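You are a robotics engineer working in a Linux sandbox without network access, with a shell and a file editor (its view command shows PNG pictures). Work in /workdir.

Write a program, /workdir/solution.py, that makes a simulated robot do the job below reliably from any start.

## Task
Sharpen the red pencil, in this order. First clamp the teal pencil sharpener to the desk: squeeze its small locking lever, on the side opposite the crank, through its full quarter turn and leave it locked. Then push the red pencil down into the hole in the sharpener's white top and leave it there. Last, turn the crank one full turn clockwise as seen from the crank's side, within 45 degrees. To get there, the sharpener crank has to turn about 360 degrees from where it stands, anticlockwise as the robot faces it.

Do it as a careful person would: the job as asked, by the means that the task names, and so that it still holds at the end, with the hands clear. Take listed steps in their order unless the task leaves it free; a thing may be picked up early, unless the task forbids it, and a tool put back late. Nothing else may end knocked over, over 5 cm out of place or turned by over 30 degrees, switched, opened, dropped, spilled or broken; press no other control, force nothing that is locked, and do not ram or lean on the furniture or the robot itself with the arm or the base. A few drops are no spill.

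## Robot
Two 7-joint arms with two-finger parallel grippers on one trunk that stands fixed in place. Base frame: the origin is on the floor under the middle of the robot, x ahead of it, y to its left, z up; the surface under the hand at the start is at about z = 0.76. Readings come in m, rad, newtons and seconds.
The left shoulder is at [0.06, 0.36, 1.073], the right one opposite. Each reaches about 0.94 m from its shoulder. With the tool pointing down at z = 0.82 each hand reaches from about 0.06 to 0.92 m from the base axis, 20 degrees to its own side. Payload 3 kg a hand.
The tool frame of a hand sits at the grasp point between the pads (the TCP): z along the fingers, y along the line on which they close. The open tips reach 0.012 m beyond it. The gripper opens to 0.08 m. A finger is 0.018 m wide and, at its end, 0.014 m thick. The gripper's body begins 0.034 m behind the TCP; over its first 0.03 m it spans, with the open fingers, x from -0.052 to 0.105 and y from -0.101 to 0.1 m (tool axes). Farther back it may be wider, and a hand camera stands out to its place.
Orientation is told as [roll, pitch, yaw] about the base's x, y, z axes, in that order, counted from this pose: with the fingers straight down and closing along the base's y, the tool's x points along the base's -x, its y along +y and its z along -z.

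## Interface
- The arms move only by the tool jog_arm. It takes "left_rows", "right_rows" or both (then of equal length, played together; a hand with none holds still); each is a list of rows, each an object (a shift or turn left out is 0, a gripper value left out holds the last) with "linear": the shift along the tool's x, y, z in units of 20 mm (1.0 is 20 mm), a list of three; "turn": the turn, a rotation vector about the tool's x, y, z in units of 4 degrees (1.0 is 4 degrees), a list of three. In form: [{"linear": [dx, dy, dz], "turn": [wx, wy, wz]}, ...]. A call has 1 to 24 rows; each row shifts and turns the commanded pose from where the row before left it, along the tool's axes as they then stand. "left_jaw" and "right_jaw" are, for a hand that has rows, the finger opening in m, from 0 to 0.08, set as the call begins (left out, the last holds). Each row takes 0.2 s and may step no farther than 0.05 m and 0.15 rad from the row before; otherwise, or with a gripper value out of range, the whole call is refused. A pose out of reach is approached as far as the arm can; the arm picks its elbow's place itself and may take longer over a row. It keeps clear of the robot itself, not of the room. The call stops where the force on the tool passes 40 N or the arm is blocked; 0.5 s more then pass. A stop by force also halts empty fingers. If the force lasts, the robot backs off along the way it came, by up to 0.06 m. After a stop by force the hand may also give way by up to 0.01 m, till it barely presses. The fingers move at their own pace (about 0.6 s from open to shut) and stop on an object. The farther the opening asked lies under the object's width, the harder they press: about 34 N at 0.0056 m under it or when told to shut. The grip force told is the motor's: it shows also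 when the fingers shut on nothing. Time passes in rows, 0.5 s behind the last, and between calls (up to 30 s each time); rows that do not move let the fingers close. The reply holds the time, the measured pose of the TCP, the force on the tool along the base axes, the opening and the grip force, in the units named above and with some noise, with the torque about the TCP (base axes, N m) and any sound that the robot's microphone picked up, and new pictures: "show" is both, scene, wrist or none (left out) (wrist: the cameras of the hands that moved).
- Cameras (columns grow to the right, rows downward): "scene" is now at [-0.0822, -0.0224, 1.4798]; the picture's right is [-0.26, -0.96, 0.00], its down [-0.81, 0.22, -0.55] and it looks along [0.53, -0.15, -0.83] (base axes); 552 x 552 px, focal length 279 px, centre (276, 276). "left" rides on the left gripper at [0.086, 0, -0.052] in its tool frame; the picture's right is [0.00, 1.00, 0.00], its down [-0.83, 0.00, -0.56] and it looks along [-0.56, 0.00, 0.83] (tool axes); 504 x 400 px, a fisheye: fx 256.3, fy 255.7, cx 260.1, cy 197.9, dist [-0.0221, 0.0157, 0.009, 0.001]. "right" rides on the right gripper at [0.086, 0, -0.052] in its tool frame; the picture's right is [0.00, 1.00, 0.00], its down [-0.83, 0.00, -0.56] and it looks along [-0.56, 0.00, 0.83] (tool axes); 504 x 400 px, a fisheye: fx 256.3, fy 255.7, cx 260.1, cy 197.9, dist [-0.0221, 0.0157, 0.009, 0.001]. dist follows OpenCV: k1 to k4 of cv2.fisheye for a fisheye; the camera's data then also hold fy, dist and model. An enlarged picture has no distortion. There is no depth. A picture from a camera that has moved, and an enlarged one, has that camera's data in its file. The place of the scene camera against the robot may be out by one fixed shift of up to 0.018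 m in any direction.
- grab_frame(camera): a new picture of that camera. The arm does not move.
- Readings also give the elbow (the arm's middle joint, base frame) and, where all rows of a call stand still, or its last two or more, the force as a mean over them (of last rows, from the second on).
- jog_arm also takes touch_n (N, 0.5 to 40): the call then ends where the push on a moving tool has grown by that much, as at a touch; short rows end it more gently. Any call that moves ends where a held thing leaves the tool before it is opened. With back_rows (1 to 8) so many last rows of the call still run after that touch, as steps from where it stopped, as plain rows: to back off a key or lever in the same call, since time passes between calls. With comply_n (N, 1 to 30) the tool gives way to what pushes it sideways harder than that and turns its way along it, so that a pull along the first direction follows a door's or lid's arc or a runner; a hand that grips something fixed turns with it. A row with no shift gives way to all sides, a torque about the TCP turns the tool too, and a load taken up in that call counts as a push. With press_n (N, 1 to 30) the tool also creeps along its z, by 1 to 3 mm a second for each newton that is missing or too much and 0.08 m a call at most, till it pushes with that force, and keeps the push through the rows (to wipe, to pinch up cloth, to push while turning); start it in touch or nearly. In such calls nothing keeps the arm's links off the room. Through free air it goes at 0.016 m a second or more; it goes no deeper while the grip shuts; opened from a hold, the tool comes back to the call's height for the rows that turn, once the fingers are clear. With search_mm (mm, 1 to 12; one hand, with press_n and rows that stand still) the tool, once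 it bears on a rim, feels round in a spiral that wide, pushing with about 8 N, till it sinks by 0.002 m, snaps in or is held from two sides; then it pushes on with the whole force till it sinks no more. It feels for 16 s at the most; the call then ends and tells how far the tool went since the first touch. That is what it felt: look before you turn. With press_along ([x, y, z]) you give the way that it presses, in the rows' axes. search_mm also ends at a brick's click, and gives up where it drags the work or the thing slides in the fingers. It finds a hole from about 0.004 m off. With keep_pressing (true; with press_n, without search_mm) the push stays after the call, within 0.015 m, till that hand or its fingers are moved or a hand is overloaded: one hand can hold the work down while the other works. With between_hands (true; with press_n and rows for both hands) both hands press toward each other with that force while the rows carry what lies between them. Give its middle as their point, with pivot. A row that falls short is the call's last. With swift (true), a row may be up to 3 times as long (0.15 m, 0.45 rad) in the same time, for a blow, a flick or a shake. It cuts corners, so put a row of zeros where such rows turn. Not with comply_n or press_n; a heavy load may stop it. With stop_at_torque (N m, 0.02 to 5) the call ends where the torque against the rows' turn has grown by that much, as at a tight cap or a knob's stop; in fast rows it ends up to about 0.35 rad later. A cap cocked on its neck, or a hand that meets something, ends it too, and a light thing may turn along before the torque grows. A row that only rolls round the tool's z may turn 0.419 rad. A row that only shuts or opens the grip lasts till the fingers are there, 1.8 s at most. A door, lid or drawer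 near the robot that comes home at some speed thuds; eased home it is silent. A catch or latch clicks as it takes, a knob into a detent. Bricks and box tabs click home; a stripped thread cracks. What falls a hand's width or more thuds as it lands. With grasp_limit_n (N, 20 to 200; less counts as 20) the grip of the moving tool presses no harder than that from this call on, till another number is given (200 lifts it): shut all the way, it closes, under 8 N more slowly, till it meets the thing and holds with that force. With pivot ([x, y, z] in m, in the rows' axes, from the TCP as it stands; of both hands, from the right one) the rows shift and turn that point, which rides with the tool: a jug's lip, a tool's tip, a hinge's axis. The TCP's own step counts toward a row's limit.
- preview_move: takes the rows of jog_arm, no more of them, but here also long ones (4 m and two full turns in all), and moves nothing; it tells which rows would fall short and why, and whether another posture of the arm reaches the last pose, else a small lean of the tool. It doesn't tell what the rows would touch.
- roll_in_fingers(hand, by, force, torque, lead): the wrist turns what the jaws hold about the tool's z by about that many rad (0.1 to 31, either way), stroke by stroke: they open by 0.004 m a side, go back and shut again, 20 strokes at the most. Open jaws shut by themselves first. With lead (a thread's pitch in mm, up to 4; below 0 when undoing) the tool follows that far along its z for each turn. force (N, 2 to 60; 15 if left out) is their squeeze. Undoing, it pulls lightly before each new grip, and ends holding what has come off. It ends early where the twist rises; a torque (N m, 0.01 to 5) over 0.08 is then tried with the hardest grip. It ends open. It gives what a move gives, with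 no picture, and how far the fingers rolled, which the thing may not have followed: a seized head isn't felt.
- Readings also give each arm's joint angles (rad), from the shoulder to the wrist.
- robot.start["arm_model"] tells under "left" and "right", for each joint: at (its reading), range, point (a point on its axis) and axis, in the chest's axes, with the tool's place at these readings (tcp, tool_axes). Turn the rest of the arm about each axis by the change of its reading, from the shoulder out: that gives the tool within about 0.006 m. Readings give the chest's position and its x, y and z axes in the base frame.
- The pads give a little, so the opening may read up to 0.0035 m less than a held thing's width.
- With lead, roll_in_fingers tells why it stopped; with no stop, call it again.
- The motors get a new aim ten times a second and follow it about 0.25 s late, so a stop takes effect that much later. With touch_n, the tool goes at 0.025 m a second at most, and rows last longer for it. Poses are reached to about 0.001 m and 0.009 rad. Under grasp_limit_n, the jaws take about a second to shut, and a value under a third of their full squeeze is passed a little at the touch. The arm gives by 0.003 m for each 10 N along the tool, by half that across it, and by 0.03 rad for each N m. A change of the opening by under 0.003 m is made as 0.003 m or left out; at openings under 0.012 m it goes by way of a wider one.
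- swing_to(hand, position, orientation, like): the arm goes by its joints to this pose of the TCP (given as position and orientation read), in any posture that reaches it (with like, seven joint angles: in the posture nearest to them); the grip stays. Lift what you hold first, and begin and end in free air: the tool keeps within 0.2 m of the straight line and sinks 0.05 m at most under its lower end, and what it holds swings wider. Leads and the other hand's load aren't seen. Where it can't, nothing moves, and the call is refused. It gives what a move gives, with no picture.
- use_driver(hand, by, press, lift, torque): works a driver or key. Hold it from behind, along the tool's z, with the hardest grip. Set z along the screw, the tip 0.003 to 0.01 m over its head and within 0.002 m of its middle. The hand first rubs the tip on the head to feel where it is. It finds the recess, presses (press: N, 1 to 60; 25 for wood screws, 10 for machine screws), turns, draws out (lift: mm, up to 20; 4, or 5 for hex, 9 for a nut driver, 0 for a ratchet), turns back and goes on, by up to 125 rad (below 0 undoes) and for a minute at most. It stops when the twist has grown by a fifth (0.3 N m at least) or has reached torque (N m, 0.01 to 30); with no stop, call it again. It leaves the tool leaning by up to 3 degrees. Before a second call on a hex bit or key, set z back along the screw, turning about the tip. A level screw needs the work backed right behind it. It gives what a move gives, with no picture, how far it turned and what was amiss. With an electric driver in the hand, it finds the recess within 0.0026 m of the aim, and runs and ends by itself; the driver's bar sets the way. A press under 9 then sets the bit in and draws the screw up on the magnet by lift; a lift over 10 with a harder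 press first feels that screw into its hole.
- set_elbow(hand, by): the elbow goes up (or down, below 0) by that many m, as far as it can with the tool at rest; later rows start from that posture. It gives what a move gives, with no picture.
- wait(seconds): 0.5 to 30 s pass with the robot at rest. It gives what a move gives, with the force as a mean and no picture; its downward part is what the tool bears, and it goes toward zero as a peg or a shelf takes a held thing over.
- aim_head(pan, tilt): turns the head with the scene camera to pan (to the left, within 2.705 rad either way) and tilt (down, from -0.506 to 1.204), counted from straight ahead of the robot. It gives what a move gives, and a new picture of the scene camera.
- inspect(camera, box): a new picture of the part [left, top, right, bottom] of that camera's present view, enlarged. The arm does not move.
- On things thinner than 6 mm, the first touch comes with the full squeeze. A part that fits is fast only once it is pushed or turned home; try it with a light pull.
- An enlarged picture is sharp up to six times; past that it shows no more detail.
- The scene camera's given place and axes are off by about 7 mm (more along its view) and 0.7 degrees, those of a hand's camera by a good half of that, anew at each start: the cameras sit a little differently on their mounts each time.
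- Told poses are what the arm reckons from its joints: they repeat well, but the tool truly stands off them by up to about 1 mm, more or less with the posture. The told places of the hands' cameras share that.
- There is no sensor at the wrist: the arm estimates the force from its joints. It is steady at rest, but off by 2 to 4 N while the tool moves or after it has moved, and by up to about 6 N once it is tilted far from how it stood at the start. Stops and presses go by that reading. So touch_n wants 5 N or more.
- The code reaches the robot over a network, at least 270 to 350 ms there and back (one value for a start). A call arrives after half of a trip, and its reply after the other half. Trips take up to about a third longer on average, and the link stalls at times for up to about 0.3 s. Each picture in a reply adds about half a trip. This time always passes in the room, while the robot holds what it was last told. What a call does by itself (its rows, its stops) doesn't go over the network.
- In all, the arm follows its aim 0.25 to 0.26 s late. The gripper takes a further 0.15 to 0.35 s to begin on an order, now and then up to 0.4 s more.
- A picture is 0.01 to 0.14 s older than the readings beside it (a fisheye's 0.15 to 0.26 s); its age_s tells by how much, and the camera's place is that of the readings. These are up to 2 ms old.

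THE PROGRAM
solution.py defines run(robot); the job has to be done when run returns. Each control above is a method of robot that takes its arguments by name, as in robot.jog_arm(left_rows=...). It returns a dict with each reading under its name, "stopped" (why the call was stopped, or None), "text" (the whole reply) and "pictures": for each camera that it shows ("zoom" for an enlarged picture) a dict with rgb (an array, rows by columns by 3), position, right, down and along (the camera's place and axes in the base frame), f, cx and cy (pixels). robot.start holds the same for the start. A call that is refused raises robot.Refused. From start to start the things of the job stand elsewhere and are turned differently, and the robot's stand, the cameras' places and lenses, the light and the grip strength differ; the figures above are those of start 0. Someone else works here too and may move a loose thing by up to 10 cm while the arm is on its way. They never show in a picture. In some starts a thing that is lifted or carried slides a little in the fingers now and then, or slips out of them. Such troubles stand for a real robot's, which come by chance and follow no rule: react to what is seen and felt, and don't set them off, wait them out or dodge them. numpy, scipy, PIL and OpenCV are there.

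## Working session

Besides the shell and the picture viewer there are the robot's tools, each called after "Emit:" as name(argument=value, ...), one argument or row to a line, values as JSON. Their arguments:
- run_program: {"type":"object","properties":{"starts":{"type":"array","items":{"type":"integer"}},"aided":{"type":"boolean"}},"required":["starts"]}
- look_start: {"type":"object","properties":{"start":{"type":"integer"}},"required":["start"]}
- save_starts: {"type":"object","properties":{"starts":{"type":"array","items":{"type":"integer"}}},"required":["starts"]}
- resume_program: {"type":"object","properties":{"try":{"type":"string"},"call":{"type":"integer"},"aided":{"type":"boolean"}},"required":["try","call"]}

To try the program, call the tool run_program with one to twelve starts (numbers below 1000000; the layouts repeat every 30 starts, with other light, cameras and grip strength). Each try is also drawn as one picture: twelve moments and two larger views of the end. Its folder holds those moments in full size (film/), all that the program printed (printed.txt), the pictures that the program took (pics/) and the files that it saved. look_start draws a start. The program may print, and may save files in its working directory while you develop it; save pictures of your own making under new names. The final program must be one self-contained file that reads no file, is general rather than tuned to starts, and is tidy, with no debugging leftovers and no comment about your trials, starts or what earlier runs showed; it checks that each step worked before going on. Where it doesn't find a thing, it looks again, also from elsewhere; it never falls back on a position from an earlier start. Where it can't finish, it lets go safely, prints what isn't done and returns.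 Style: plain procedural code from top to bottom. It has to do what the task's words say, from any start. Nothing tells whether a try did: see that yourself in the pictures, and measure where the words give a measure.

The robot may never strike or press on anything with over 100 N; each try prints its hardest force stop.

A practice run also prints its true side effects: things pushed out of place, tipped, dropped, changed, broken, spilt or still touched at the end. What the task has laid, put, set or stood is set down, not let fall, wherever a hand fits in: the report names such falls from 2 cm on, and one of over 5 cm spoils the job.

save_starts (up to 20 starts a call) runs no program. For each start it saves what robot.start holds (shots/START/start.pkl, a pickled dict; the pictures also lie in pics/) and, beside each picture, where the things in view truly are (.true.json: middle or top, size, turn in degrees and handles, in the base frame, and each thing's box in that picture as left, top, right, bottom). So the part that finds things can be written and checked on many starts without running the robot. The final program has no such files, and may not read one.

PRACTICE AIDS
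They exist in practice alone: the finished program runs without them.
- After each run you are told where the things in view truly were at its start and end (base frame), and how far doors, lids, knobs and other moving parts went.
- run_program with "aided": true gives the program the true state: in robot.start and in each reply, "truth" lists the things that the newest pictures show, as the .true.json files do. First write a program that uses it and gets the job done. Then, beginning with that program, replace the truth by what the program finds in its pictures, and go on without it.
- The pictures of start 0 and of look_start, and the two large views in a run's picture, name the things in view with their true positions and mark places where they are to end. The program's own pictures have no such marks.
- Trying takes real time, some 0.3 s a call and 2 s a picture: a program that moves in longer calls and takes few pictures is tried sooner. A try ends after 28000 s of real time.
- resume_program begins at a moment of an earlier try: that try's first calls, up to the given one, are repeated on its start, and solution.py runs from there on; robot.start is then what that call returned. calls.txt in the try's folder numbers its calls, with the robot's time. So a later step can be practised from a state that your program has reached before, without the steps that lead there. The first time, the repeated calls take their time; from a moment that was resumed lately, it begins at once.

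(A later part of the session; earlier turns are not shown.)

```bash
cd /workdir && cat src/20_plan.py
```

```text
# ---------------------------------------------------------------- choosing arm poses

def joints_of(s, hand):
    return np.array(s["now"][hand + "_joint angles"])


def arm_chain(s, hand, joints):
    """The joints' points and axes and the tool's pose at these joint angles."""
    model = s["arms"][hand]
    frame = s["chest"] @ shift(np.zeros(joints.shape[:-1] + (3,)))
    points, axes = [], []
    for k, (point, axis) in enumerate(zip(model["point"], model["axis"])):
        points.append(place(frame, point))
        axes.append(frame[..., :3, :3] @ axis)
        frame = frame @ turn(np.multiply.outer(joints[..., k] - model["at"][k], axis), point)
    tool = shift(model["tcp"])
    tool[:3, :3] = np.transpose(model["tool_axes"])
    return np.stack(points, -2), np.stack(axes, -2), frame @ tool


def arm_body(s, hand, joints):
    """The tool's pose, and the middles of balls of BALL radius that cover the arm from elbow to flange."""
    points, axes, tool = arm_chain(s, hand, joints)
    elbow, wrist = points[..., 3, :], points[..., 4, :]
    plate = -SIDE[hand] * 0.07 * axes[..., 5, :]
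    balls = [place(tool, (0, 0, -0.17)), place(tool, (0, 0, -0.215)), wrist, wrist + plate]
    balls += [wrist + (elbow - wrist) * part + plate * bulge
              for part, bulge in ((0.25, 1), (0.5, 0.7), (0.5, 0), (0.75, 0), (1, 0.8), (1, -0.8))]
    return tool, np.stack(balls, -2)


def travel(hand, start, goals, steps):
    """Paths to the goals on which the wrist goes straight and the hand spins the way its last joint allows."""
    def split(pose):
        lean = pose @ FINGERS_DOWN
        spin = np.arctan2(lean[..., 1, 0] - lean[..., 0, 1], lean[..., 0, 0] + lean[..., 1, 1])
        spin = SIDE[hand] * ((SIDE[hand] * spin + 260 * DEG) % (2 * np.pi) - 260 * DEG)
        spin = np.multiply.outer(spin, Z)
        return np.concatenate([place(pose, WRIST_AT), rotvec_of(lean @ turn(-spin)), spin], -1)[..., None, :]

    mix = split(start) + (split(goals) - split(start)) * (np.arange(1, steps + 1) / steps)[:, None]
    return shift(mix[..., :3]) @ turn(mix[..., 3:6]) @ turn(mix[..., 6:]) @ FINGERS_DOWN @ shift(-WRIST_AT)


def follow(s, hand, paths):
    """Joint angles along each path, elbow up, coming from the present ones; and how far each pose is missed."""
    low, high = np.transpose(s["arms"][hand]["range"])
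    joints = np.tile(joints_of(s, hand), (len(paths), 1))
    lead_in = travel(hand, arm_chain(s, hand, joints[0])[2], paths[:, 0], 4)
    angles, misses = [], []
    for goal in np.swapaxes(np.concatenate([lead_in, paths], 1), 0, 1):
        for _ in range(4):
            points, axes, tool = arm_chain(s, hand, joints)
            error = np.concatenate([goal[:, :3, 3] - tool[:, :3, 3], 0.2 * rotvec_of(goal @ np.linalg.inv(tool))], 1)
            jac = np.concatenate([np.cross(axes, tool[:, None, :3, 3] - points), 0.2 * axes], 2)
            drift = -0.3 * joints * (np.arange(7) == 2)
            pull = np.linalg.solve(np.swapaxes(jac, 1, 2) @ jac + 1e-4 * np.eye(6),
                                   (error - np.einsum("nj,njk->nk", drift, jac))[..., None])
            joints = np.clip(joints + np.clip((jac @ pull)[..., 0] + drift, -0.4, 0.4), low, high)
        angles.append(joints)
        misses.append(np.linalg.norm(error, axis=1))
    return np.stack(angles[4:], 1), np.stack(misses[4:], 1)


def lack(value, wanted, least):
    """0 where the value is as wanted, 1 where it is down to the least that will do."""
    return (np.maximum(wanted - value, 0) / (wanted - least)) ** 2


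def arms_cost(tool, balls, other_tool, other_balls):
    """The cost of two arms coming near each other, given their tools' poses and their balls."""
    solids = HAND + [((0, 0, -0.011), (0.011, 0.03, 0.023), None)]
    gaps = [distance_to(solids, place(np.linalg.inv(other_tool) @ tool, skin(solids, 0.05))) + 0.015,
            distance_to(solids, place(np.linalg.inv(other_tool), balls)) - BALL,
            distance_to(solids, place(np.linalg.inv(tool), other_balls)) - BALL,
            np.linalg.norm(balls[..., None, :] - other_balls[..., None, :, :], axis=-1).min(-1) - 2 * BALL]
    return lack(np.min([gap.min(-1) for gap in gaps], axis=0), 0.055, 0.025)


def room_gap(s, points):
    """How far the points are from the things that were mapped on the desk."""
    cells = np.clip(((points - MAP_CORNER) / MAP_CELL).astype(int), 0, np.array(MAP_SHAPE) - 1)
    return s["room"][cells[..., 0], cells[..., 1], cells[..., 2]]


def rate(s, hand, paths, carried=()):
    """The cost of each path, under about 1 where it is safe, and the joint angles along it.

    It counts reach, joint limits, the sharpener, the desk, the other things on it and the other arm.
    """
    joints, miss = follow(s, hand, paths)
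    low, high = np.transpose(s["arms"][hand]["range"])
    shell = skin(HAND + list(carried), 0.016)
    inward = np.linalg.inv(s["sharpener"])
    other = arm_body(s, OTHER[hand], joints_of(s, OTHER[hand]))
    worst = 0
    for step in range(paths.shape[1]):
        tools, angles = paths[:, step], joints[:, step]
        points, balls = place(tools, shell), arm_body(s, hand, angles)[1]
        worst = np.maximum(worst, [
            lack(-miss[:, step], -0.001, -0.004),
            lack(np.minimum(angles - low, high - angles).min(-1), 0.45, 0.08),
            lack(angles[:, 3], 1.2, 0.6),
            lack(distance_to(s["solids"], place(inward @ tools, shell)).min(-1), 0.012, 0.004),
            lack(distance_to(s["solids"], place(inward, balls)).min(-1) - BALL, 0.03, 0.005),
            lack(points[..., 2].min(-1) - DESK_Z, 0.03, 0.012),
            lack(balls[..., 2].min(-1) - BALL - DESK_Z, 0.13, 0.06),
            arms_cost(tools, balls, *other),
            lack(room_gap(s, points).min(-1), 0.04, 0.015),
            lack(room_gap(s, balls).min(-1) - BALL, 0.07, 0.03)])
    s["costs"] = worst  #DBG
    return worst.sum(0), joints


def best_routes(s, hand, works, bias=0, carried=(), keep=12):
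    """The cheapest of these series of poses, each with a way to it from where the hand is.

    Gives their costs, their poses and the joint angles along them, the cheapest first.
    """
    bias = np.zeros(len(works)) + bias
    best = np.argsort(rate(s, hand, works, carried)[0] + bias)[:keep]
    start = arm_chain(s, hand, joints_of(s, hand))[2]
    paths = []
    for offset in DETOURS * (1, SIDE[hand], 1):
        way = [shift(offset * part) @ works[best, :1] for part in (2 / 3, 1 / 3)]
        paths.append(np.concatenate([travel(hand, start, shift(offset) @ works[best, 0], WAY - 2), *way, works[best]], 1))
    paths = np.concatenate(paths)
    cost, joints = rate(s, hand, paths, carried)
    cost = cost + np.tile(bias[best], 4) + np.repeat([0, 0.05, 0.1, 0.05], len(best))
    order = cost.reshape(4, -1).argmin(0) * len(best) + np.arange(len(best))
    order = order[np.argsort(cost[order])]
    s["costs"] = s["costs"][:, order]  #DBG
    return cost[order], paths[order], joints[order]


def supposing(s, hand=None, joints=None, **changes):
    """A copy of the state in which an arm stands elsewhere or something else is changed."""
    now = dict(s["now"], **({hand + "_joint angles": joints} if hand else {}))
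    return dict(s, now=now, **changes)


def leaning(roll, pitch, yaw):
    """Tool poses for all mixes of these degrees: fingers down, pitched, spun, then rolled about x."""
    roll, pitch, yaw = np.transpose(list(itertools.product(roll, pitch, yaw)))[..., None] * DEG
    return turn(roll * X) @ turn(yaw * Z) @ turn(pitch * Y) @ FINGERS_DOWN


def hold_works():
    """In the sharpener's frame: ways to take it by its cap, from poised to round the cap."""
    grips = shift((0, 0, 0.101)) @ leaning([0], [-60, -45, -30, -15, 15, 30], range(0, 360, 20))
    return np.stack([grips @ shift(-back * Z) for back in (0.06, 0.03, 0)], 1)


def lever_work(tool):
    """In the sharpener's frame: shut fingers come down beside the lever's tab and push it over."""
    tool = tool @ shift(-FINGER_END)
    points = place(tool, skin(fingers(0)[::2], 0.002))
    outward = min(-0.002, 0.012 - points[:, 0].max())
    poses = []
    for angle in np.linspace(0, 90, 7) * DEG:
        local = place(turn(-angle * X), points) + outward * X
        reach = -local[(np.abs(local[:, 0]) < 0.008) & (np.abs(local[:, 2]) < 0.008), 1].min()
        poses.append(shift(LEVER_HUB + place(turn(angle * X), (outward, 0.003 + reach, LEVER_ARM))) @ tool)
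    beside = shift(0.008 * Y) @ poses[0]
    return np.array([shift(0.03 * Z - 0.015 * X) @ beside, beside] + poses)


@functools.cache
def lever_works():
    tools = np.concatenate([leaning([-20, 0, 20], [-24, -32, -40, -50], range(-60, 61, 15)),
                            leaning([-20, 0, 20], [32, 42, 52], range(135, 226, 15))])
    works = np.array([lever_work(tool) for tool in tools])
    return works[distance_to(HOUSING, place(works, skin(HAND + fingers(0), 0.008))).min(axis=(1, 2)) > 0.004]


def lever_routes(s, hand):
    works = lever_works()
    return best_routes(s, hand, s["sharpener"] @ works, 0.5 * np.abs(works[:, 0, 1, 2]))


def lever_choice(s):
    """The cheapest way to hold the sharpener with one hand and push its lever with the other.

    Gives the cost, the pushing hand, and the holding hand's costs and routes.
    """
    options = []
    for hand in SIDE:
        push_costs, _, push_joints = lever_routes(s, hand)
        hold_costs, hold_routes, hold_joints = best_routes(s, OTHER[hand], s["sharpener"] @ hold_works(), 0, fingers(0.08), 40)
        pusher = arm_body(s, hand, push_joints[:, None, WAY - 3::5])
        holder = arm_body(s, OTHER[hand], hold_joints[None, :, -1:])
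        costs = push_costs[:, None] + hold_costs + arms_cost(*pusher, *holder).max(-1)
        order = np.argsort(costs.min(0))
        options.append((costs.min(), hand, hold_costs[order], hold_routes[order]))
    return min(options, key=lambda option: option[0])


def stroke_works(angle, sweep, camera_outside):
    """In the sharpener's frame: ways to hold the crank's handle at this angle and go on with it by sweep.

    The handle doesn't spin, so the hand turns along as far as the handle would else roll out of the fingers.
    """
    rolls = range(-60, 61, 15)
    tools = leaning(rolls, range(30, 61, 10), [0]) if camera_outside else leaning(rolls, range(-38, 5, 7), [180])
    twist = sweep * abs(np.sin(angle + sweep / 2))
    return np.stack([shift(place(turn(-(angle + sweep * part) * X, CRANK_HUB), CRANK_HUB + (0.01, 0, CRANK_ARM)))
                     @ turn(twist * (0.5 - part) * X) @ tools @ shift(-0.003 * Z) for part in (0, 1 / 3, 2 / 3, 1)], 1)


def crank_choice(s):
    """The hand, and the way round that it is held, for which the worst stroke of the crank is cheapest."""
    s = supposing(s, solids=HOUSING + [STANDING_PENCIL])
    options = []
    for hand, camera_outside in itertools.product(SIDE, (False, True)):
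        works = np.concatenate([stroke_works(k * STROKE, STROKE, camera_outside) for k in (0, 2, 4, 5, 6, 7, 9)])
        costs = rate(s, hand, s["sharpener"] @ works[:, ::3])[0].reshape(7, -1)
        options.append((costs.min(1).max(), hand, camera_outside))
    return min(options)


def clear_of_handle(s):
    """The shift that takes open fingers off the crank's handle."""
    return shift(s["sharpener"][:3, :3] @ (0.02, 0, 0.03))


def handle_routes(s, hand, sweep, camera_outside):
    """Ways to the crank's handle for a first stroke."""
    works = s["sharpener"] @ stroke_works(s["crank"], sweep, camera_outside)
    return best_routes(s, hand, np.concatenate([clear_of_handle(s) @ works[:, :1], works], 1))


def next_stroke(s, hand, sweep, camera_outside):
    """The cheapest stroke from where the crank stands, with no more change of hold than is worth while."""
    works = s["sharpener"] @ stroke_works(s["crank"], sweep, camera_outside)
    change = np.linalg.norm(rotvec_of(np.linalg.inv(tool_pose(s, hand)) @ works[:, 0]), axis=1)
    costs = rate(s, hand, works)[0] + 0.3 * change + 10 * (change > 65 * DEG)
    s["costs"] = s["costs"][:, np.argsort(costs)]  #DBG
    return costs.min(), works[costs.argmin()]


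def pencil_solids(held):
    """Small boxes along a pencil that has the given pose in the tool's frame."""
    middles = place(held, np.outer(np.linspace(-0.5, 0.5, 9) * PENCIL_LENGTH, X))
    return [(middle, (PENCIL_RADIUS,) * 3, None) for middle in middles]


def pencil_grips():
    """Poses of the pencil in the tool's frame, x toward its point; and what speaks against each."""
    for back, facing in itertools.product((0.04, 0.025, 0.058, 0.01, -0.02, -0.05), (-1, 1)):
        held = shift((facing * back, 0, PENCIL_DEPTH)) @ FINGERS_DOWN @ turn(np.pi * (facing > 0) * Z)
        yield held, 30 * abs(back - 0.04)


def pencil_routes(s, hand, pencil, held):
    """Ways down to a place on the desk where the pencil lies or is to lie."""
    grip = pencil @ np.linalg.inv(held)
    tips = place(np.linalg.inv(s["sharpener"]) @ grip, skin(fingers(0.03), 0.01))
    works = np.array([[shift(height * Z) @ grip for height in (0.1, 0.03, 0)]])
    return best_routes(s, hand, works, lack(distance_to(s["solids"], tips).min(), 0.008, 0.003))


def insert_routes(s, hand, held):
    """Ways to bring the pencil upright over the hole, side on to the head, from where it can be pushed in."""
    upright = turn(np.outer(np.arange(0, 360, 10) * DEG, Z)) @ turn(90 * DEG * Y) @ np.linalg.inv(held)
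    over = shift(place(s["sharpener"], HOLE_MOUTH) + (PENCIL_LENGTH / 2 + HOVER) * Z) @ upright[:, None]
    pushed_in = rate(s, hand, shift(-(HOVER + HOLE_DEPTH) * Z) @ over, fingers(0.03))[0]
    return best_routes(s, hand, over, pushed_in + lack(np.abs(upright[:, 0, 1]), 0.9, 0.5), pencil_solids(held))
```

```bash
cd /workdir && cat src/40_see.py src/42_sharp.py src/44_map.py
```

```text
# ---------------------------------------------------------------- pictures

def project(picture, points):
    """The pixels at which the picture shows these points."""
    x, y, z = [(points - picture["position"]) @ picture[axis] for axis in ("right", "down", "along")]
    if "dist" in picture:
        radius = np.hypot(x, y) + 1e-9
        angle = np.arctan2(radius, z)
        scale = angle * np.polyval([*picture["dist"][::-1], 1], angle ** 2) / radius
    else:
        scale = 1 / np.maximum(z, 1e-6)
    return np.stack([picture["f"] * scale * x + picture["cx"], picture.get("fy", picture["f"]) * scale * y + picture["cy"]], -1)


def sample(picture, grid):
    """The picture's colours at a grid of points, NaN where it doesn't show them."""
    pixels = (project(picture, grid) - 0.5).astype(np.float32)
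    return cv2.remap(picture["rgb"].astype(np.float32), pixels, None, cv2.INTER_LINEAR, borderValue=(np.nan,) * 3)


def plane_grid(middle, right, down, columns, rows):
    return middle + (np.arange(columns) - (columns - 1) / 2)[:, None] * right + (
        np.arange(rows) - (rows - 1) / 2)[:, None, None] * down


def shoot(s, camera, target=None, reach=0.11):
    """A new picture of a camera, enlarged round the target if one is given."""
    if target is None:
        picture = call(s, "grab_frame", camera=camera)["pictures"][camera]
    else:
        lens = dict(s["lenses"][camera])
        if camera in SIDE:
            tool = tool_pose(s, camera)
            lens.update(zip(("right", "down", "along"), CAMERA_AXES @ tool[:3, :3].T), position=place(tool, CAMERA_AT))
        middle = project(lens, target)
        half = lens["f"] * reach / np.linalg.norm(target - lens["position"])
        box = np.clip([middle - half, middle + half], 0, lens["rgb"].shape[1::-1]).round().astype(int)
        picture = call(s, "inspect", camera=camera, box=box.ravel().tolist())["pictures"]["zoom"]
    picture = dict(picture, camera=camera, told=picture["position"], turned=np.eye(3),
                   arms={hand: (tool_pose(s, hand), arm_body(s, hand, joints_of(s, hand))[1], grip_width(s, hand))
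                         for hand in SIDE})
    if camera in SIDE:
        picture["turned"] = tool_pose(s, camera)[:3, :3]
    keep(s, picture)  #DBG
    return corrected(picture, s["offsets"])


def corrected(picture, offsets):
    """The picture with its camera's place put right by the offset found for that camera's mount."""
    return dict(picture, position=picture["told"] + picture["turned"] @ offsets[picture["camera"]])


def look_poses(target, azimuths, dips, distances):
    """Tool poses from which the hand's camera looks at the target, for all mixes of these values."""
    tools = leaning([0], np.array(dips) - CAMERA_DIP, azimuths)
    return np.concatenate([shift(target) @ tools @ shift(-CAMERA_AT - distance * CAMERA_AXES[2]) for distance in distances])


def look_from(s, hand, poses, bias=0):
    """Takes the hand to the cheapest of these poses. False if none is safe."""
    paths = travel(hand, tool_pose(s, hand), poses, 6)
    costs = rate(s, hand, paths, fingers(0.08))[0] + bias
    if costs.min() > 1.5:
        return False
    s["last"] = hand
    go(s, hand, [*paths[costs.argmin()], poses[costs.argmin()]], FAST, 0.08)
    return True


def ray_depth(solid, pose, origin, rays):
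    """How far along each ray it meets the solid that stands at the pose; inf where it doesn't."""
    middle, half, axis = solid
    start = (place(np.linalg.inv(pose), origin) - middle) / half
    ways = np.moveaxis((rays @ pose[:3, :3] + 1e-9) / half, -1, 0)
    spans = [(-start[k] / ways[k], 1 / np.abs(ways[k])) for k in range(3) if axis in (None, k)]
    if axis is not None:
        i, j = axis - 1, axis - 2
        square = ways[i] ** 2 + ways[j] ** 2
        centre = -(start[i] * ways[i] + start[j] * ways[j]) / square
        spans.append((centre, np.sqrt(np.maximum(centre ** 2 - (start[i] ** 2 + start[j] ** 2 - 1) / square, 0))))
    near = np.maximum.reduce([centre - width for centre, width in spans])
    far = np.minimum.reduce([centre + width for centre, width in spans])
    return np.where((near < far) & (near > 0), near, np.inf)


def unhidden(picture, grid):
    """The picture's colours at a grid of points, NaN where one of the robot's hands is in the way."""
    step = 1 + len(grid) // 150
    rays = grid[step // 2::step, step // 2::step] - picture["position"]
    hidden = np.zeros(rays.shape[:2], bool)
    for hand, (tool, _, opening) in picture["arms"].items():
        for middle, half, axis in fingers(opening) + HAND[:2 if hand == picture["camera"] else None]:
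            hidden |= ray_depth((middle, np.add(half, 0.005), axis), tool, picture["position"], rays) < 1
    colours = sample(picture, grid)
    colours[cv2.resize(hidden.astype(np.uint8), grid.shape[1::-1]) > 0] = np.nan
    return colours


# ---------------------------------------------------------------- seeing the sharpener

def colour_classes(colours):
    """For each pixel how teal, white and black it is, from -1 to 1; 0 where it isn't seen."""
    red, green, blue = np.moveaxis(colours, -1, 0)
    bright = colours.max(-1) + 10
    teal = np.minimum.reduce([(green - red) / bright - 0.12, (green - blue) / bright + 0.16,
                              (blue - green) / bright + 0.3, (bright - 50) / 200]) / 0.1
    white = np.minimum((0.26 - np.ptp(colours, axis=-1) / bright) / 0.08, (bright - 120) / 30)
    black = np.minimum((95 - bright) / 25, -teal)
    return np.nan_to_num(np.clip(np.stack([teal, np.minimum(white, 0.6 - teal), black], -1), -1, 1)).astype(np.float32)


def patch_of(picture, pose, cell, slack):
    """The part of a picture round the sharpener, in cells of a given size at the sharpener's distance."""
    middle = place(pose, SHARPENER_MIDDLE)
    along = unit(middle - picture["position"])
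    right = unit(np.cross(along, Z))
    steps = cell * np.array([right, np.cross(along, right)])
    margin = int(slack / cell)
    size = int(0.17 / cell) + 2 * margin
    grid = plane_grid(middle, *steps, size, size)
    return {"picture": picture, "classes": colour_classes(unhidden(picture, grid)), "middle": middle, "steps": steps,
            "rays": grid[margin:-margin, margin:-margin] - picture["position"], "margin": margin, "cell": cell}


def drawing(patch, pose, lever, crank):
    """Where the sharpener would show teal, white and black in the patch."""
    parts = [(pose, solid, colour) for solid, colour in PAINTED]
    parts += [(pose @ turn(lever * X, LEVER_HUB), solid, colour) for solid, colour in ((TAB, WHITE), (STEM, STEEL))]
    parts += [(pose @ turn(-crank * X, CRANK_HUB), solid, colour) for solid, colour in ((HANDLE, WHITE), (WEB, STEEL))]
    depths = np.array([ray_depth(solid, at, patch["picture"]["position"], patch["rays"]) for at, solid, _ in parts])
    colours = np.array([colour for *_, colour in parts], np.float32)
    return colours[depths.argmin(0)] * np.isfinite(depths.min(0))[..., None]


def peak_of(values):
    """The place of the highest value, in fractions of a step."""
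    best = int(np.clip(np.argmax(values), 1, len(values) - 2))
    before, here, after = values[best - 1:best + 2]
    return best + np.clip(0.5 * (after - before) / max(2 * here - before - after, 1e-9), -1, 1)


def match(patch, pose, lever, crank):
    """The area on which the drawing agrees with the patch where it fits best, and where its middle is then."""
    scores = cv2.matchTemplate(patch["classes"], drawing(patch, pose, lever, crank), cv2.TM_CCORR)
    scores = cv2.GaussianBlur(scores, (0, 0), 1)
    cells = np.array([peak_of(scores.max(0)), peak_of(scores.max(1))]) - patch["margin"]
    return scores.max() * patch["cell"] ** 2, patch["middle"] + cells @ patch["steps"]


def best_angle(patches, angles, state):
    """The angle at which the sharpener's drawing fits best; state gives pose, lever and crank for an angle."""
    scores = [sum(match(patch, *state(angle))[0] for patch in patches) for angle in angles]
    return np.interp(peak_of(scores), range(len(angles)), angles)


def sighting(s, picture, slack):
    """How well the picture shows the sharpener near its place, 1 at best, and how far from that place."""
    patch = patch_of(corrected(picture, s["offsets"]), s["sharpener"], 0.001, slack)
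    state = s["sharpener"], s["lever"], s["crank"]
    score, middle = match(patch, *state)
    inner = slice(patch["margin"], -patch["margin"])
    seen = (drawing(patch, *state).sum(-1) * patch["classes"][inner, inner].any(-1)).sum() * patch["cell"] ** 2
    return score / max(seen, 0.002), middle - patch["middle"]


def fit_sharpener(s, pictures, cell, slack, spins, calibrate=False):
    """Moves the sharpener's pose to where the pictures show it.

    With calibrate, the offsets of the cameras from their told places are fitted too.
    """
    pose = s["sharpener"]
    patches = [patch_of(corrected(picture, s["offsets"]), pose, cell, slack) for picture in pictures]
    pose = pose @ turn(best_angle(patches, spins * DEG, lambda spin: (pose @ turn(spin * Z), s["lever"], s["crank"])) * Z)
    sights = [unit(match(patch, pose, s["lever"], s["crank"])[1] - patch["picture"]["position"]) for patch in patches]

    def offsets_of(values):
        return {**s["offsets"], **dict(zip(SIDE, values[2:].reshape(-1, 3)))}

    def misses(values):
        middle = [*values[:2], DESK_Z + SHARPENER_MIDDLE[2]]
        off = [np.cross(middle - corrected(picture, offsets_of(values))["position"], sight)
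               for picture, sight in zip(pictures, sights)]
        return np.concatenate(off + [0.1 * values[2:]])

    values = least_squares(misses, [*pose[:2, 3], *[0] * 6 * calibrate], loss="soft_l1", f_scale=0.002).x
    s["res"] = misses(values)[:3 * len(pictures)]  #DBG
    s["sharpener"], s["offsets"] = moved_to(pose, [*values[:2], DESK_Z]), offsets_of(values)


def fit_lever_and_crank(s, pictures):
    """Reads the lever's angle, and the crank's within half a turn of where it is thought to be.

    Only small white things count, so that glare or paper is not taken for the tab or the handle.
    """
    pose = s["sharpener"]
    patches = [patch_of(corrected(picture, s["offsets"]), pose, 0.0012, 0.003) for picture in pictures]
    for patch in patches:
        white = np.maximum(patch["classes"][..., 1], 0)
        patch["classes"][..., 1] = 2 * cv2.morphologyEx(white, cv2.MORPH_TOPHAT, cv2.getStructuringElement(cv2.MORPH_ELLIPSE, (21, 21)))
    s["lever"] = best_angle(patches, np.arange(-10, 101, 5) * DEG, lambda angle: (pose, angle, s["crank"]))
    for steps in (np.arange(-180, 181, 12), np.arange(-12, 13, 3)):
        s["crank"] = best_angle(patches, s["crank"] + steps * DEG, lambda angle: (pose, s["lever"], angle))


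def spot_sharpener(s, pictures):
    """Finds the sharpener roughly, anywhere on the desk. False if the pictures don't show it."""
    grid = plane_grid(np.array([0.55, 0, DESK_Z + BODY[0][2]]), 0.005 * X, 0.005 * Y, 160, 240)
    teal = sum(np.maximum(colour_classes(unhidden(picture, grid))[..., 0], 0) for picture in pictures)
    teal = cv2.GaussianBlur(teal, (0, 0), 6)
    for _ in range(5):
        spot = grid[np.unravel_index(teal.argmax(), teal.shape)]
        teal[np.linalg.norm(grid - spot, axis=-1) < 0.08] = 0
        s["sharpener"] = shift([*spot[:2], DESK_Z])
        fit_sharpener(s, pictures, 0.003, 0.04, np.arange(-15, 376, 15))
        fit_sharpener(s, pictures, 0.002, 0.015, np.arange(-20, 21, 5))
        dbg(s, "spot", s["sharpener"][:2, 3] * 1000, np.array([sighting(s, picture, 0.012)[0] for picture in pictures]))  #DBG
        if sum(sighting(s, picture, 0.012)[0] > 0.5 for picture in pictures) >= 2:
            return True
    return False


# ---------------------------------------------------------------- mapping the other things

def stereo(first, second):
    """A depth picture from two pictures taken side by side, and the points that it shows."""
    focal, reach, size = 220, 96, 560
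    base = second["position"] - first["position"]
    right = unit(base)
    down = unit(np.cross(first["along"], right))
    rays = plane_grid(np.cross(right, down), right / focal, down / focal, size + 2 * reach, size)
    views = [unhidden(picture, picture["position"] + rays) for picture in (first, second)]
    matcher = cv2.StereoSGBM_create(0, reach, 5, 600, 2400, 1, 31, 10, 60, 1, cv2.STEREO_SGBM_MODE_SGBM_3WAY)
    disparity = matcher.compute(*[np.nan_to_num(view).astype(np.uint8) for view in views]) / 16
    seen = [ndimage.minimum_filter(np.isfinite(view[..., 0]), 9) for view in views]
    rows, columns = np.indices(disparity.shape)
    good = seen[0] & seen[1][rows, columns - disparity.clip(0).astype(int)] & (disparity > 4)
    over_desk = disparity - focal * np.linalg.norm(base) * rays[..., 2] / (DESK_Z - first["position"][2])
    disparity -= np.median(np.append(over_desk[good & (np.abs(over_desk) < 1.5)], 0))
    depth = focal * np.linalg.norm(base) / np.where(good, disparity, np.nan)
    points = first["position"] + rays[good] * depth[good, None]
    for _, balls, _ in first["arms"].values():
        points = points[spatial.distance.cdist(points, balls).min(1) > 2.5 * BALL]
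    return {"position": first["position"], "right": right, "down": down, "along": np.cross(right, down), "f": focal,
            "cx": size / 2 + reach, "cy": size / 2, "depth": depth.astype(np.float32)}, points.astype(np.float32)


def map_room(s, pairs):
    """Notes for each cell of the map how far it is from the nearest other thing that stands on the desk."""
    views, clouds = zip(*[stereo(*[corrected(picture, s["offsets"]) for picture in pair]) for pair in pairs])
    edges = [corner + MAP_CELL * np.arange(count + 1) for corner, count in zip(MAP_CORNER, MAP_SHAPE)]
    cells = np.argwhere(sum(np.histogramdd(cloud, edges)[0] for cloud in clouds) >= 4)
    points = MAP_CORNER + (cells + 0.5) * MAP_CELL
    hits = passes = 0
    for view in views:
        pixels = project(view, points).T[::-1]
        beyond = ndimage.map_coordinates(view["depth"], pixels - 0.5, order=0, cval=np.nan)
        beyond = beyond - (points - view["position"]) @ view["along"]
        hits, passes = hits + (np.abs(beyond) < 0.012), passes + (beyond > 0.012)
    own = distance_to(HOUSING + [TAB, CRANK_SWEEP, STANDING_PENCIL], place(np.linalg.inv(s["sharpener"]), points)) < 0.025
    free = np.ones(MAP_SHAPE, bool)
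    free[tuple(cells[(hits >= 2) & (hits > passes / 2) & ~own & (points[:, 2] > DESK_Z + 0.025)].T)] = False
    groups, _ = ndimage.label(~free, np.ones((3, 3, 3)))
    free |= np.bincount(groups.ravel())[groups] < 12
    s["room"] = (ndimage.distance_transform_edt(free) * MAP_CELL).astype(np.float32)
```

```bash
cd /workdir && cat src/46_pencil.py src/50_look.py; cat ed.py; ls runs | tail -20
```

```text
# ---------------------------------------------------------------- seeing the pencil

def red_ridges(colours, cell):
    """How much redder than its surroundings each pixel is, counting only what is as thin as a pencil."""
    red = cv2.GaussianBlur(np.nan_to_num(colours @ np.float32([1, -2, 1])), (0, 0), 0.001 / cell)
    return cv2.morphologyEx(red, cv2.MORPH_TOPHAT, cv2.getStructuringElement(cv2.MORPH_ELLIPSE, (int(0.016 / cell) | 1,) * 2))


def red_line(picture, plane, reach, angles, avoid=()):
    """The likeliest place for the pencil's red part in the xy of the plane: its strength and its pose."""
    cell = 0.0015
    grid = plane_grid(plane[:3, 3], cell * plane[:3, 0], cell * plane[:3, 1], *[int(2 * r / cell) for r in reach])
    ridges = np.minimum(red_ridges(unhidden(picture, grid), cell), 80)
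    for pose in avoid:
        ridges[np.linalg.norm(grid - pose[:3, 3], axis=-1) < 0.06] = 0
    window = plane_grid(np.zeros(3), cell * X, cell * Y, 115, 115)
    options = []
    for angle in np.array(angles) * DEG:
        along, across, _ = np.abs(np.moveaxis(place(turn(-angle * Z), window), -1, 0))
        kernel = (across < 0.003) * (2.0 * (along < RED_LENGTH / 2) - (along < 0.085)) - 0.25 * (
            (np.abs(across - 0.012) < 0.003) & (along < RED_LENGTH / 2))
        response = cv2.filter2D(ridges, -1, kernel / (kernel > 0).sum(), borderType=cv2.BORDER_CONSTANT)
        options.append((response.max(), angle, response.argmax()))
    strength, angle, index = max(options)
    return strength, moved_to(plane @ turn(angle * Z), grid.reshape(-1, 3)[index])


def trace(picture, line):
    """Sets a line found by red_line exactly on the red. Gives its pose and where along its x the red is seen."""
    cell = 0.0005
    along, across = np.arange(-200, 201) * cell, np.arange(-40, 41) * cell
    for _ in range(2):
        grid = plane_grid(line[:3, 3], cell * line[:3, 0], cell * line[:3, 1], len(along), len(across))
        ridges = red_ridges(unhidden(picture, grid), cell) * (np.abs(across) < 0.009)[:, None]
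        level = np.percentile(ridges.max(0), 70)
        red = ndimage.binary_opening(ridges[34:47].mean(0) > max(0.35 * level, 20), np.ones(10))
        if red.sum() < 40:
            break
        weights = np.clip(ridges[:, red] / ridges[:, red].max(0) - 0.3, 0, 0.3)
        middles = across @ weights / weights.sum(0)
        slope, offset = least_squares(lambda v: v[0] * along[red] + v[1] - middles, [0, 0], loss="cauchy", f_scale=0.0005).x
        line = line @ shift(offset * Y) @ turn(slope * Z)
    return line, along[red]


def cone_contrast(picture, line):
    """How much the place beyond the red's +x end looks like a point of bare wood."""
    grid = plane_grid(place(line, (RED_LENGTH / 2 + 0.007, 0, 0)), 0.001 * line[:3, 0], 0.001 * line[:3, 1], 7, 19)
    colours = sample(picture, grid).mean(1)
    steps = colours[8:11].mean(0) - np.array([colours[:4].mean(0), colours[-4:].mean(0)])
    return np.nan_to_num(max(steps[:, 1].min(), 2 * (steps[:, 1] - steps[:, 2]).min()))


def lying_pencil(pictures, near):
    """The pose of the pencil on the desk near a place, x toward its point; None if it isn't seen there."""
    lines, lead = [], 0
    for picture in pictures:
        line, red = trace(picture, red_line(picture, shift(near[:3, 3]), (0.13, 0.13), range(0, 180, 3))[1])
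        dbg_list.append((len(red) * 0.5, np.ptp(red) * 1000 if len(red) else 0))  #DBG
        if len(red) > 220 and abs(np.ptp(red) - RED_LENGTH) < 0.012:
            line = line @ shift((red[0] + red[-1]) / 2 * X)
            if lines and line[:3, 0] @ lines[0][:3, 0] < 0:
                line = line @ turn(np.pi * Z)
            lead += cone_contrast(picture, line) - cone_contrast(picture, line @ turn(np.pi * Z))
            lines.append(line)
    dbg_list.append(float(lead))  #DBG
    if not lines:
        return None, 0
    line = between(lines[0], lines[-1], 0.5) @ turn(np.pi * (lead < 0) * Z)
    return line @ shift((PENCIL_LENGTH - RED_LENGTH) / 2 * X), abs(lead)


def pencil_over_hole(s, picture, expected):
    """The pencil at or over the hole as the picture shows it in the xz of its expected pose.

    Gives its pose, told by the lower end of its red, and the length over which red is seen; or None.
    The sharpener in the same picture shows how far the camera is off.
    """
    quality, off = sighting(s, picture, 0.04 if picture["camera"] == "scene" else 0.01)
    picture = dict(picture, position=picture["position"] - off)
    plane = expected @ turn(90 * DEG * X)
    line, red = trace(picture, red_line(picture, plane, (0.12, 0.08), range(-45, 46, 3))[1])
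    dbg(s, "over hole", picture["camera"], quality, off * 1000, len(red) / 2, np.ptp(red) * 1000 if len(red) else 0)  #DBG
    if quality < 0.4 or len(red) < 130:
        return None
    lower_end = red[-1] - PENCIL_RADIUS * np.tan(np.arcsin(unit(line[:3, 3] - picture["position"]) @ line[:3, 0]))
    return line @ shift((lower_end + PENCIL_LENGTH / 2 - RED_LENGTH) * X) @ turn(-90 * DEG * X), lower_end - red[0]


# ---------------------------------------------------------------- going to look

def survey(s):
    """Looks over the whole desk with both hands, finds the sharpener and maps the other things."""
    for drawn_back in (0, 0.06, 0.12):
        triples = []
        for hand in SIDE:
            for position, yaw in STATIONS[hand]:
                station = shift(position - drawn_back * X * (yaw == 0)) @ leaning([0], [-22], [yaw])[0]
                triples.append([])
                for corner in shift(np.array([(-0.035, 0), (0, 0.04), (0.035, 0)]) @ CAMERA_AXES[:2]):
                    go(s, hand, [*travel(hand, tool_pose(s, hand), station @ corner, 2), station @ corner], FAST, 0.08)
                    triples[-1].append(shoot(s, hand))
            park(s, hand)
        if spot_sharpener(s, [triple[-1] for triple in triples]):
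            s["home"] = s["sharpener"]
            map_room(s, [pair for triple in triples for pair in itertools.combinations(triple, 2)])
            return
    raise Upset("the sharpener is not to be seen")


def measure_sharpener(s):
    """Measures the sharpener's pose, lever and crank from several sides; searches for it if it is gone."""
    for _ in range(4):
        s["tag"] = "sharp"  #DBG
        target, pictures = place(s["sharpener"], SHARPENER_MIDDLE), []
        for hand in SIDE:
            for azimuth in (80, 45, 5):
                poses = look_poses(target, -SIDE[hand] * (azimuth + np.array([0, -12, 12, -24])), [45, 35], [0.3, 0.26])
                if look_from(s, hand, poses, 0.03 * np.arange(len(poses))):
                    pictures.append(shoot(s, hand, target))
            park(s, hand)
        if len(pictures) >= 2:
            trial = supposing(s)
            fit_sharpener(trial, pictures, 0.0015, 0.02, np.arange(-18, 19, 3), True)
            fit_lever_and_crank(trial, pictures)
            fit_sharpener(trial, pictures, 0.0008, 0.005, np.arange(-3, 4), True)
            qualities = [sighting(trial, picture, 0.003)[0] for picture in pictures]
            measured(trial, qualities)  #DBG
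            if min(qualities) > 0.45:
                s.update(trial)
                return
        s["tag"] = "map"  #DBG
        survey(s)
    raise Upset("the sharpener can't be measured")


def doubt(s, name, pose):
    """Breaks the step off to look for a thing anew, unless that was just done and it was found at this same pose."""
    if apart(s["doubted"], pose) > 0.005:
        s["doubted"] = pose
        raise Upset(f"the {name} is no longer where it was")


def check_sharpener(s, hand):
    """Makes sure, with the camera of a hand that is near it, that the sharpener has not been moved."""
    s["tag"] = "stay"  #DBG
    quality, off = sighting(s, shoot(s, hand), 0.03)
    dbg(s, "stayed", quality, off * 1000)  #DBG
    if quality < 0.25 or np.linalg.norm(off) > 0.008:
        doubt(s, "sharpener", s["sharpener"])


def pencil_seen_closely(s, guess):
    """The pose of the pencil that seems to lie at the guess, from a close look; None if it isn't there."""
    pictures, target = [], guess[:3, 3]
    hand = "left" if target[1] > -0.05 else "right"
    for azimuth in (0, 50, 95, -40):
        poses = look_poses(target, -SIDE[hand] * (azimuth + np.array([0, 15, -15])), [65, 50], [0.26, 0.33])
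        if look_from(s, hand, poses, 0.03 * np.arange(len(poses))):
            pictures.append(shoot(s, hand, target, 0.13))
            pencil, certainty = lying_pencil(pictures, guess)
            dbg(s, "close", hand, azimuth, certainty, pencil_error(s, pencil), dbg_list)  #DBG
            dbg_list.clear()  #DBG
            if certainty > 30:
                break
    park(s, hand)
    return pencil if pictures and certainty > 10 else None


def find_pencil(s):
    """Searches the desk for the red pencil, with the head first and then with the hands."""
    s["tag"] = "find"  #DBG
    wrong = []
    for camera in ("scene", "left", "right") * 2:
        if camera in SIDE:
            position, yaw = STATIONS[camera][-1]
            drawn_back = 0.2 if len(wrong) < 3 else 0
            look_from(s, camera, shift(position - drawn_back * X) @ leaning([0], [-10, 0], [yaw]))
        picture = shoot(s, camera)
        if camera in SIDE:
            park(s, camera)
        strength, guess = red_line(picture, shift((0.55, 0, DESK_Z + PENCIL_RADIUS)), (0.4, 0.6), range(0, 180, 4), wrong)
        dbg(s, "guess", camera, strength, guess[:2, 3] * 1000)  #DBG
        pencil = pencil_seen_closely(s, guess)
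        if pencil is not None:
            return pencil
        wrong.append(guess)
    raise Upset("the red pencil is not to be seen")


def pencil_under(s, hand, pencil):
    """The pose of the pencil as the hand that hovers over it sees it now."""
    s["tag"] = "hover"  #DBG
    seen, _ = lying_pencil([shoot(s, hand)], pencil)
    if seen is not None and seen[:3, 0] @ pencil[:3, 0] < 0:
        seen = seen @ shift((RED_LENGTH - PENCIL_LENGTH) * X) @ turn(np.pi * Z)
    dbg(s, "hover", pencil_error(s, seen), dbg_list)  #DBG
    dbg_list.clear()  #DBG
    if seen is not None and apart(seen, pencil) < 0.02:
        return seen
    doubt(s, "pencil", pencil)
    return pencil


def views_of_hole(s, hand, toward):
    """Pictures of the hole and what is over it: by the head and, if more are asked for, by the given hand.

    They look roughly along the level direction toward.
    """
    s["tag"] = "hole"  #DBG
    target = place(s["sharpener"], HOLE_MOUTH) + 0.03 * Z
    yield shoot(s, "scene", target, 0.19)
    for spread in ((0, -15, 15, -30, 30), (-45, 45, -60, 60)):
        azimuths = np.arctan2(toward[1], toward[0]) / DEG + np.array(spread)
        if look_from(s, hand, look_poses(target, azimuths, [15, 25], [0.3, 0.36])):
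            picture = shoot(s, hand, target, 0.19)
            park(s, hand)
            yield picture


def see_held_pencil(s, hand, held):
    """The pose that the pencil has in the tool's frame while it is held over the hole."""
    tool = tool_pose(s, hand)
    for picture in views_of_hole(s, OTHER[hand], tool[:3, 1] * np.sign(tool[0, 1])):
        seen = pencil_over_hole(s, picture, tool @ held)
        dbg(s, "held", picture["camera"], seen and held_error(s, seen[0]), "model", held_error(s, tool @ held))  #DBG
        if seen and (abs(seen[1] - RED_LENGTH) < 0.008 or apart(seen[0], tool @ held) < 0.008):
            return np.linalg.inv(tool) @ seen[0]
    raise Upset("the pencil in the fingers is not to be seen")


def pencil_stands(s):
    """Whether the pencil stands in the hole, down to its bottom."""
    mouth = place(s["sharpener"], HOLE_MOUTH)
    for picture in views_of_hole(s, "left" if mouth[1] > -0.05 else "right", X):
        way = mouth - picture["position"]
        upright = shift(mouth + (PENCIL_LENGTH / 2 - HOLE_DEPTH) * Z) @ turn(np.arctan2(way[0], -way[1]) * Z) @ turn(90 * DEG * Y)
        seen = pencil_over_hole(s, picture, upright)
        if seen:
            lower_end = place(seen[0], (RED_LENGTH - PENCIL_LENGTH / 2) * X)
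            dbg(s, "stands", (lower_end - mouth) * 1000, seen[1], truths(s, "p"))  #DBG
            if np.linalg.norm(lower_end - mouth) < 0.008 and abs(seen[1] - (PENCIL_LENGTH - HOLE_DEPTH)) < 0.014:
                return True
    return False


def sub(f,a,b):
    f='/workdir/src/'+f; t=open(f).read(); assert t.count(a)==1,(f,a,t.count(a)); open(f,'w').write(t.replace(a,b))
def redef(f,name,new):
    import re
    f='/workdir/src/'+f; t=open(f).read(); a=t.index('def '+name+'('); m=re.search(r'\n\n\n(?=\S)',t[a:]); b=a+m.start() if m else len(t.rstrip())
    open(f,'w').write(t[:a]+new.strip('\n')+t[b:])
015_start1
015_start14
015_start24
015_start8
016_start31
016_start36
016_start44
016_start54
016_start59
016_start68
017_start14
017_start2
017_start29
017_start4
018_start1
018_start14
018_start2
018_start8
019_start1
019_start2
```

```bash
cd /workdir && grep -v "^ *$" runs/018_start1/printed.txt | cut -c1-260 | head -90; echo; grep -n -E "lever|push|press|stopped|cap" runs/018_start2/printed.txt | cut -c1-220 | head -40
```

```text
27 park left [0.01 0.06 0.11 0.16 0.21]
51 park right [0.01 0.06 0.11 0.16 0.2 ]
55 spot [ 639.38 -126.65] [-0.39  0.53  0.62  0.61  0.66  0.68]
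70 park left [0.01 0.06 0.11 0.17 0.21]
75 swing left [ 0.89 -0.91 -0.58  2.59 -0.45  1.39  0.59] [ 0.23 -0.75 -0.06  2.62 -0.04  1.28  0.2 ]
86 park right [0.03 0.06 0.11 0.45 0.3 ]
90 measured [ 636.66 -126.31] err [ 0.66 -0.31 -0.02] lever -0.5306 crank 0.2317 q [0.57 0.59 0.63 0.74 0.71 0.69] [0.0, 0.0] [ 4.49  2.3   3.9  -0.23 -0.83 -0.42]
90 places [13.14  5.88  4.32  1.51  5.29  6.18  2.03  4.8   7.98  2.93]
90 move left 0.7222 z[-0.26  0.   -0.97] yaw11
131 arrived left [ 0.56  0.71  0.24  1.48 -0.49  0.87  1.23] [ 0.58  0.37 -0.16]
131 stayed 0.6110846 [0.64 0.99 0.75]
134 stayed 0.5610227 [0.1  1.13 0.33]
139 cap 0.0571 40.7
143 moved [1.1, 0.4, 0.4] [0.0, ([0.612, -0.1, 0.82], -57.0, 0)]
148 park left [0.01 0.06 0.11 0.16 0.21]
162 park left [0.01 0.06 0.11 0.19 0.21]
168 swing left [ 0.69 -0.84 -0.43  2.61 -0.32  1.33  0.47] [ 0.2  -0.75 -0.04  2.62 -0.03  1.27  0.18]
179 park right [0.05 0.06 0.13 0.65 0.34]
182 swing right [ 0.35 -0.82 -0.43  2.6  -0.32  1.33  0.13] [-0.14 -0.75 -0.04  2.61 -0.03  1.27 -0.16]
184 measured [ 612.49 -101.01] err [ 0.49 -1.01 -0.34] lever -1.524 crank 0.4652 q [0.61 0.52 0.62 0.73 0.67 0.62] [-0.0] [ 4.19  2.3   3.4  -0.29 -1.18 -0.18]
184 lever 1.319 left 0.464 z[-0.5   0.   -0.87] yaw33
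198 arrived right [ 0.21  0.26  0.28  2.41  0.45 -0.05 -0.55] [-0.24 -0.3   0.64]
198 stayed 0.70615584 [-0.07 -0.37 -0.35]
201 stayed 0.70590657 [-0.13 -0.86 -0.97]
206 cap 0.0572 41.1
208 push 0.7692 desk0.3 arm0.2 z[ 0.53  0.29 -0.8 ] yaw-147 [ 0.47  1.01  0.03  1.12  0.7   1.14 -2.54]
217 arrived left [ 0.45  1.01  0.06  1.12  0.67  1.13 -2.53] [ 0.92  0.33 -0.16]
225 pushed 2.2 [1.4, -0.3, 5.9] [ 0.27 -0.31  2.86] [-0.0, ([0.611, -0.099, 0.82], -57.0, 0)]
225 press 3.7 3.225
226 press 3.6 2.315
228 press 3.2 1.375
229 press 5.8 1.235
230 press 7.9 1.145
231 stopped left stopped in row 1 (right hand): the force on the tool passed its limit at 66 N (the readings are from after the stop); the commanded pose is now the measured one [-1.4, 2.0, 3.8]
231 pressed False [-1.4, 2.0, 3.8] [ 0.17 -0.11  0.76] [-0.0, ([0.609, -0.1, 0.82], -57.0, 0)]
235 park left [0.01 0.06 0.11 0.16 1.97]
246 park right [0.11 0.1  0.18 0.57 0.58]
259 park left [0.01 0.06 0.11 0.19 0.21]
265 swing left [ 0.6  -0.81 -0.36  2.61 -0.26  1.32  0.42] [ 0.19 -0.75 -0.03  2.62 -0.02  1.27  0.18]
276 park right [0.04 0.06 0.13 0.64 0.34]
279 measured [ 610.16 -100.56] err [ 1.16 -0.56 -0.64] lever 88.82 crank 1.087 q [0.62 0.57 0.62 0.74 0.67 0.63] [90.0, -0.0] [ 4.31  2.32  3.07 -0.36 -1.26 -0.12]
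279 lever 1.201 left 0.4695 z[-0.5   0.   -0.87] yaw32
294 arrived right [ 0.33  0.26  0.2   2.39  0.7  -0.02 -0.76] [-0.82  0.42  0.54]
294 stayed 0.7014923 [-0.01 -0.54 -0.41]
296 stayed 0.7033791 [-0.13 -0.95 -1.06]
302 cap 0.0572 41
304 push 0.7726 desk0.3 arm0.2 z[ 0.53  0.29 -0.8 ] yaw-148 [ 0.47  1.    0.03  1.13  0.7   1.13 -2.54]
313 arrived left [ 0.44  1.    0.07  1.14  0.67  1.12 -2.53] [-1.14  0.17 -1.86]
320 stopped left stopped in row 21 (right hand): the force on the tool passed its limit at 40 N (the readings are from after the stop); the commanded pose is now the measured one [0.9, 2.0, 1.2]
Setback: the lever's push was stopped
322 park left [0.01 0.14 0.11 0.16 2.32]
327 stopped left stopped in row 20 (right hand): the force on the tool passed its limit at 40 N (the readings are from after the stop); the commanded pose is now the measured one [-1.6, 0.8, 2.8]
Not done: clamping the sharpener, putting the pencil in, turning the crank (the left arm was stopped on its way: stopped in row 20 (right hand): the force on the tool passed its limit at 40 N (the readings are from after the stop); the commanded pose is now th
329 park left [0.01 0.06 0.11 0.16 0.21]
337 park right [0.12 0.1  0.19 0.59 0.6 ]

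7:89 measured [637.53  88.86] err [ 0.53 -0.14 -0.28] lever 0.2546 crank -0.004746 q [0.81 0.85 0.84 0.84 0.84 0.82] [0.0, 0.0] [ 3.93  0.44  1.17 -2.73 -5.01  0.75]
9:89 lever 1.328 right 0.6461 z[-0.71  0.   -0.71] yaw-97
13:115 cap 0.0573 31.1
14:117 push 0.8533 shp0.2 desk0.2 arm0.4 z[ 0.53 -0.   -0.85] yaw83 [ 0.55  0.56  0.04  1.94  1.02  0.47 -1.75]
16:131 pushed -0.1 [-3.6, -0.7, 8.7] [0.4  0.39 3.46] [85.0, -0.0, ([0.642, 0.09, 0.82], 175.0, 0)]
17:131 press 8.8 4.342
18:132 press 9.4 4.102
19:134 press 10.4 3.202
20:134 press 11.1 1.872
21:136 press 12.2 1.582
22:137 press 12.6 1.522
23:138 press 16.4 2.202
24:139 stopped right stopped in row 1 (right hand): the force on the tool passed its limit at 40 N (the readings are from after the stop); the commanded pose is now the measured one [-2.9, 0.5, 3.8]
25:139 pressed True [-2.9, 0.5, 3.8] [ 1.8  -0.31  0.66] [90.0, -0.0, ([0.642, 0.09, 0.82], 175.0, 0)]
32:191 measured [642.11  90.31] err [ 0.11  0.31 -0.34] lever 89.08 crank -0.01299 q [0.8  0.83 0.84 0.88 0.86 0.82] [90.0, -0.0] [ 3.85  0.89  2.39 -1.84 -4.6  -0.97]
46:232 stopped left stopped in row 11 (left hand): the held thing left the tool; the commanded pose is now the measured one [0.1, -0.2, 1.4]
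47:Setback: the left arm was stopped on its way: stopped in row 11 (left hand): the held thing left the tool; the commanded pose is now the measured one
69:290 stopped left stopped in row 17 (left hand): the held thing left the tool; the commanded pose is now the measured one [-0.3, -1.6, 0.7]
70:Setback: the left arm was stopped on its way: stopped in row 17 (left hand): the held thing left the tool; the commanded pose is now the measured one
96:358 stopped left stopped in row 14 (left hand): the force on the tool changed by as much as was asked; the commanded pose now lies on the row's line, as far along as the tool got [-0.4, -2.8, 0.1]
122:534 measured [642.33  89.79] err [ 0.33 -0.21 -1.36] lever 84.3 crank 356.1 q [0.77 0.81 0.81 0.82 0.83 0.78] [90.0, 351.9] [ 3.39  0.79  2.48 -1.83 -5.   -1.04]
```

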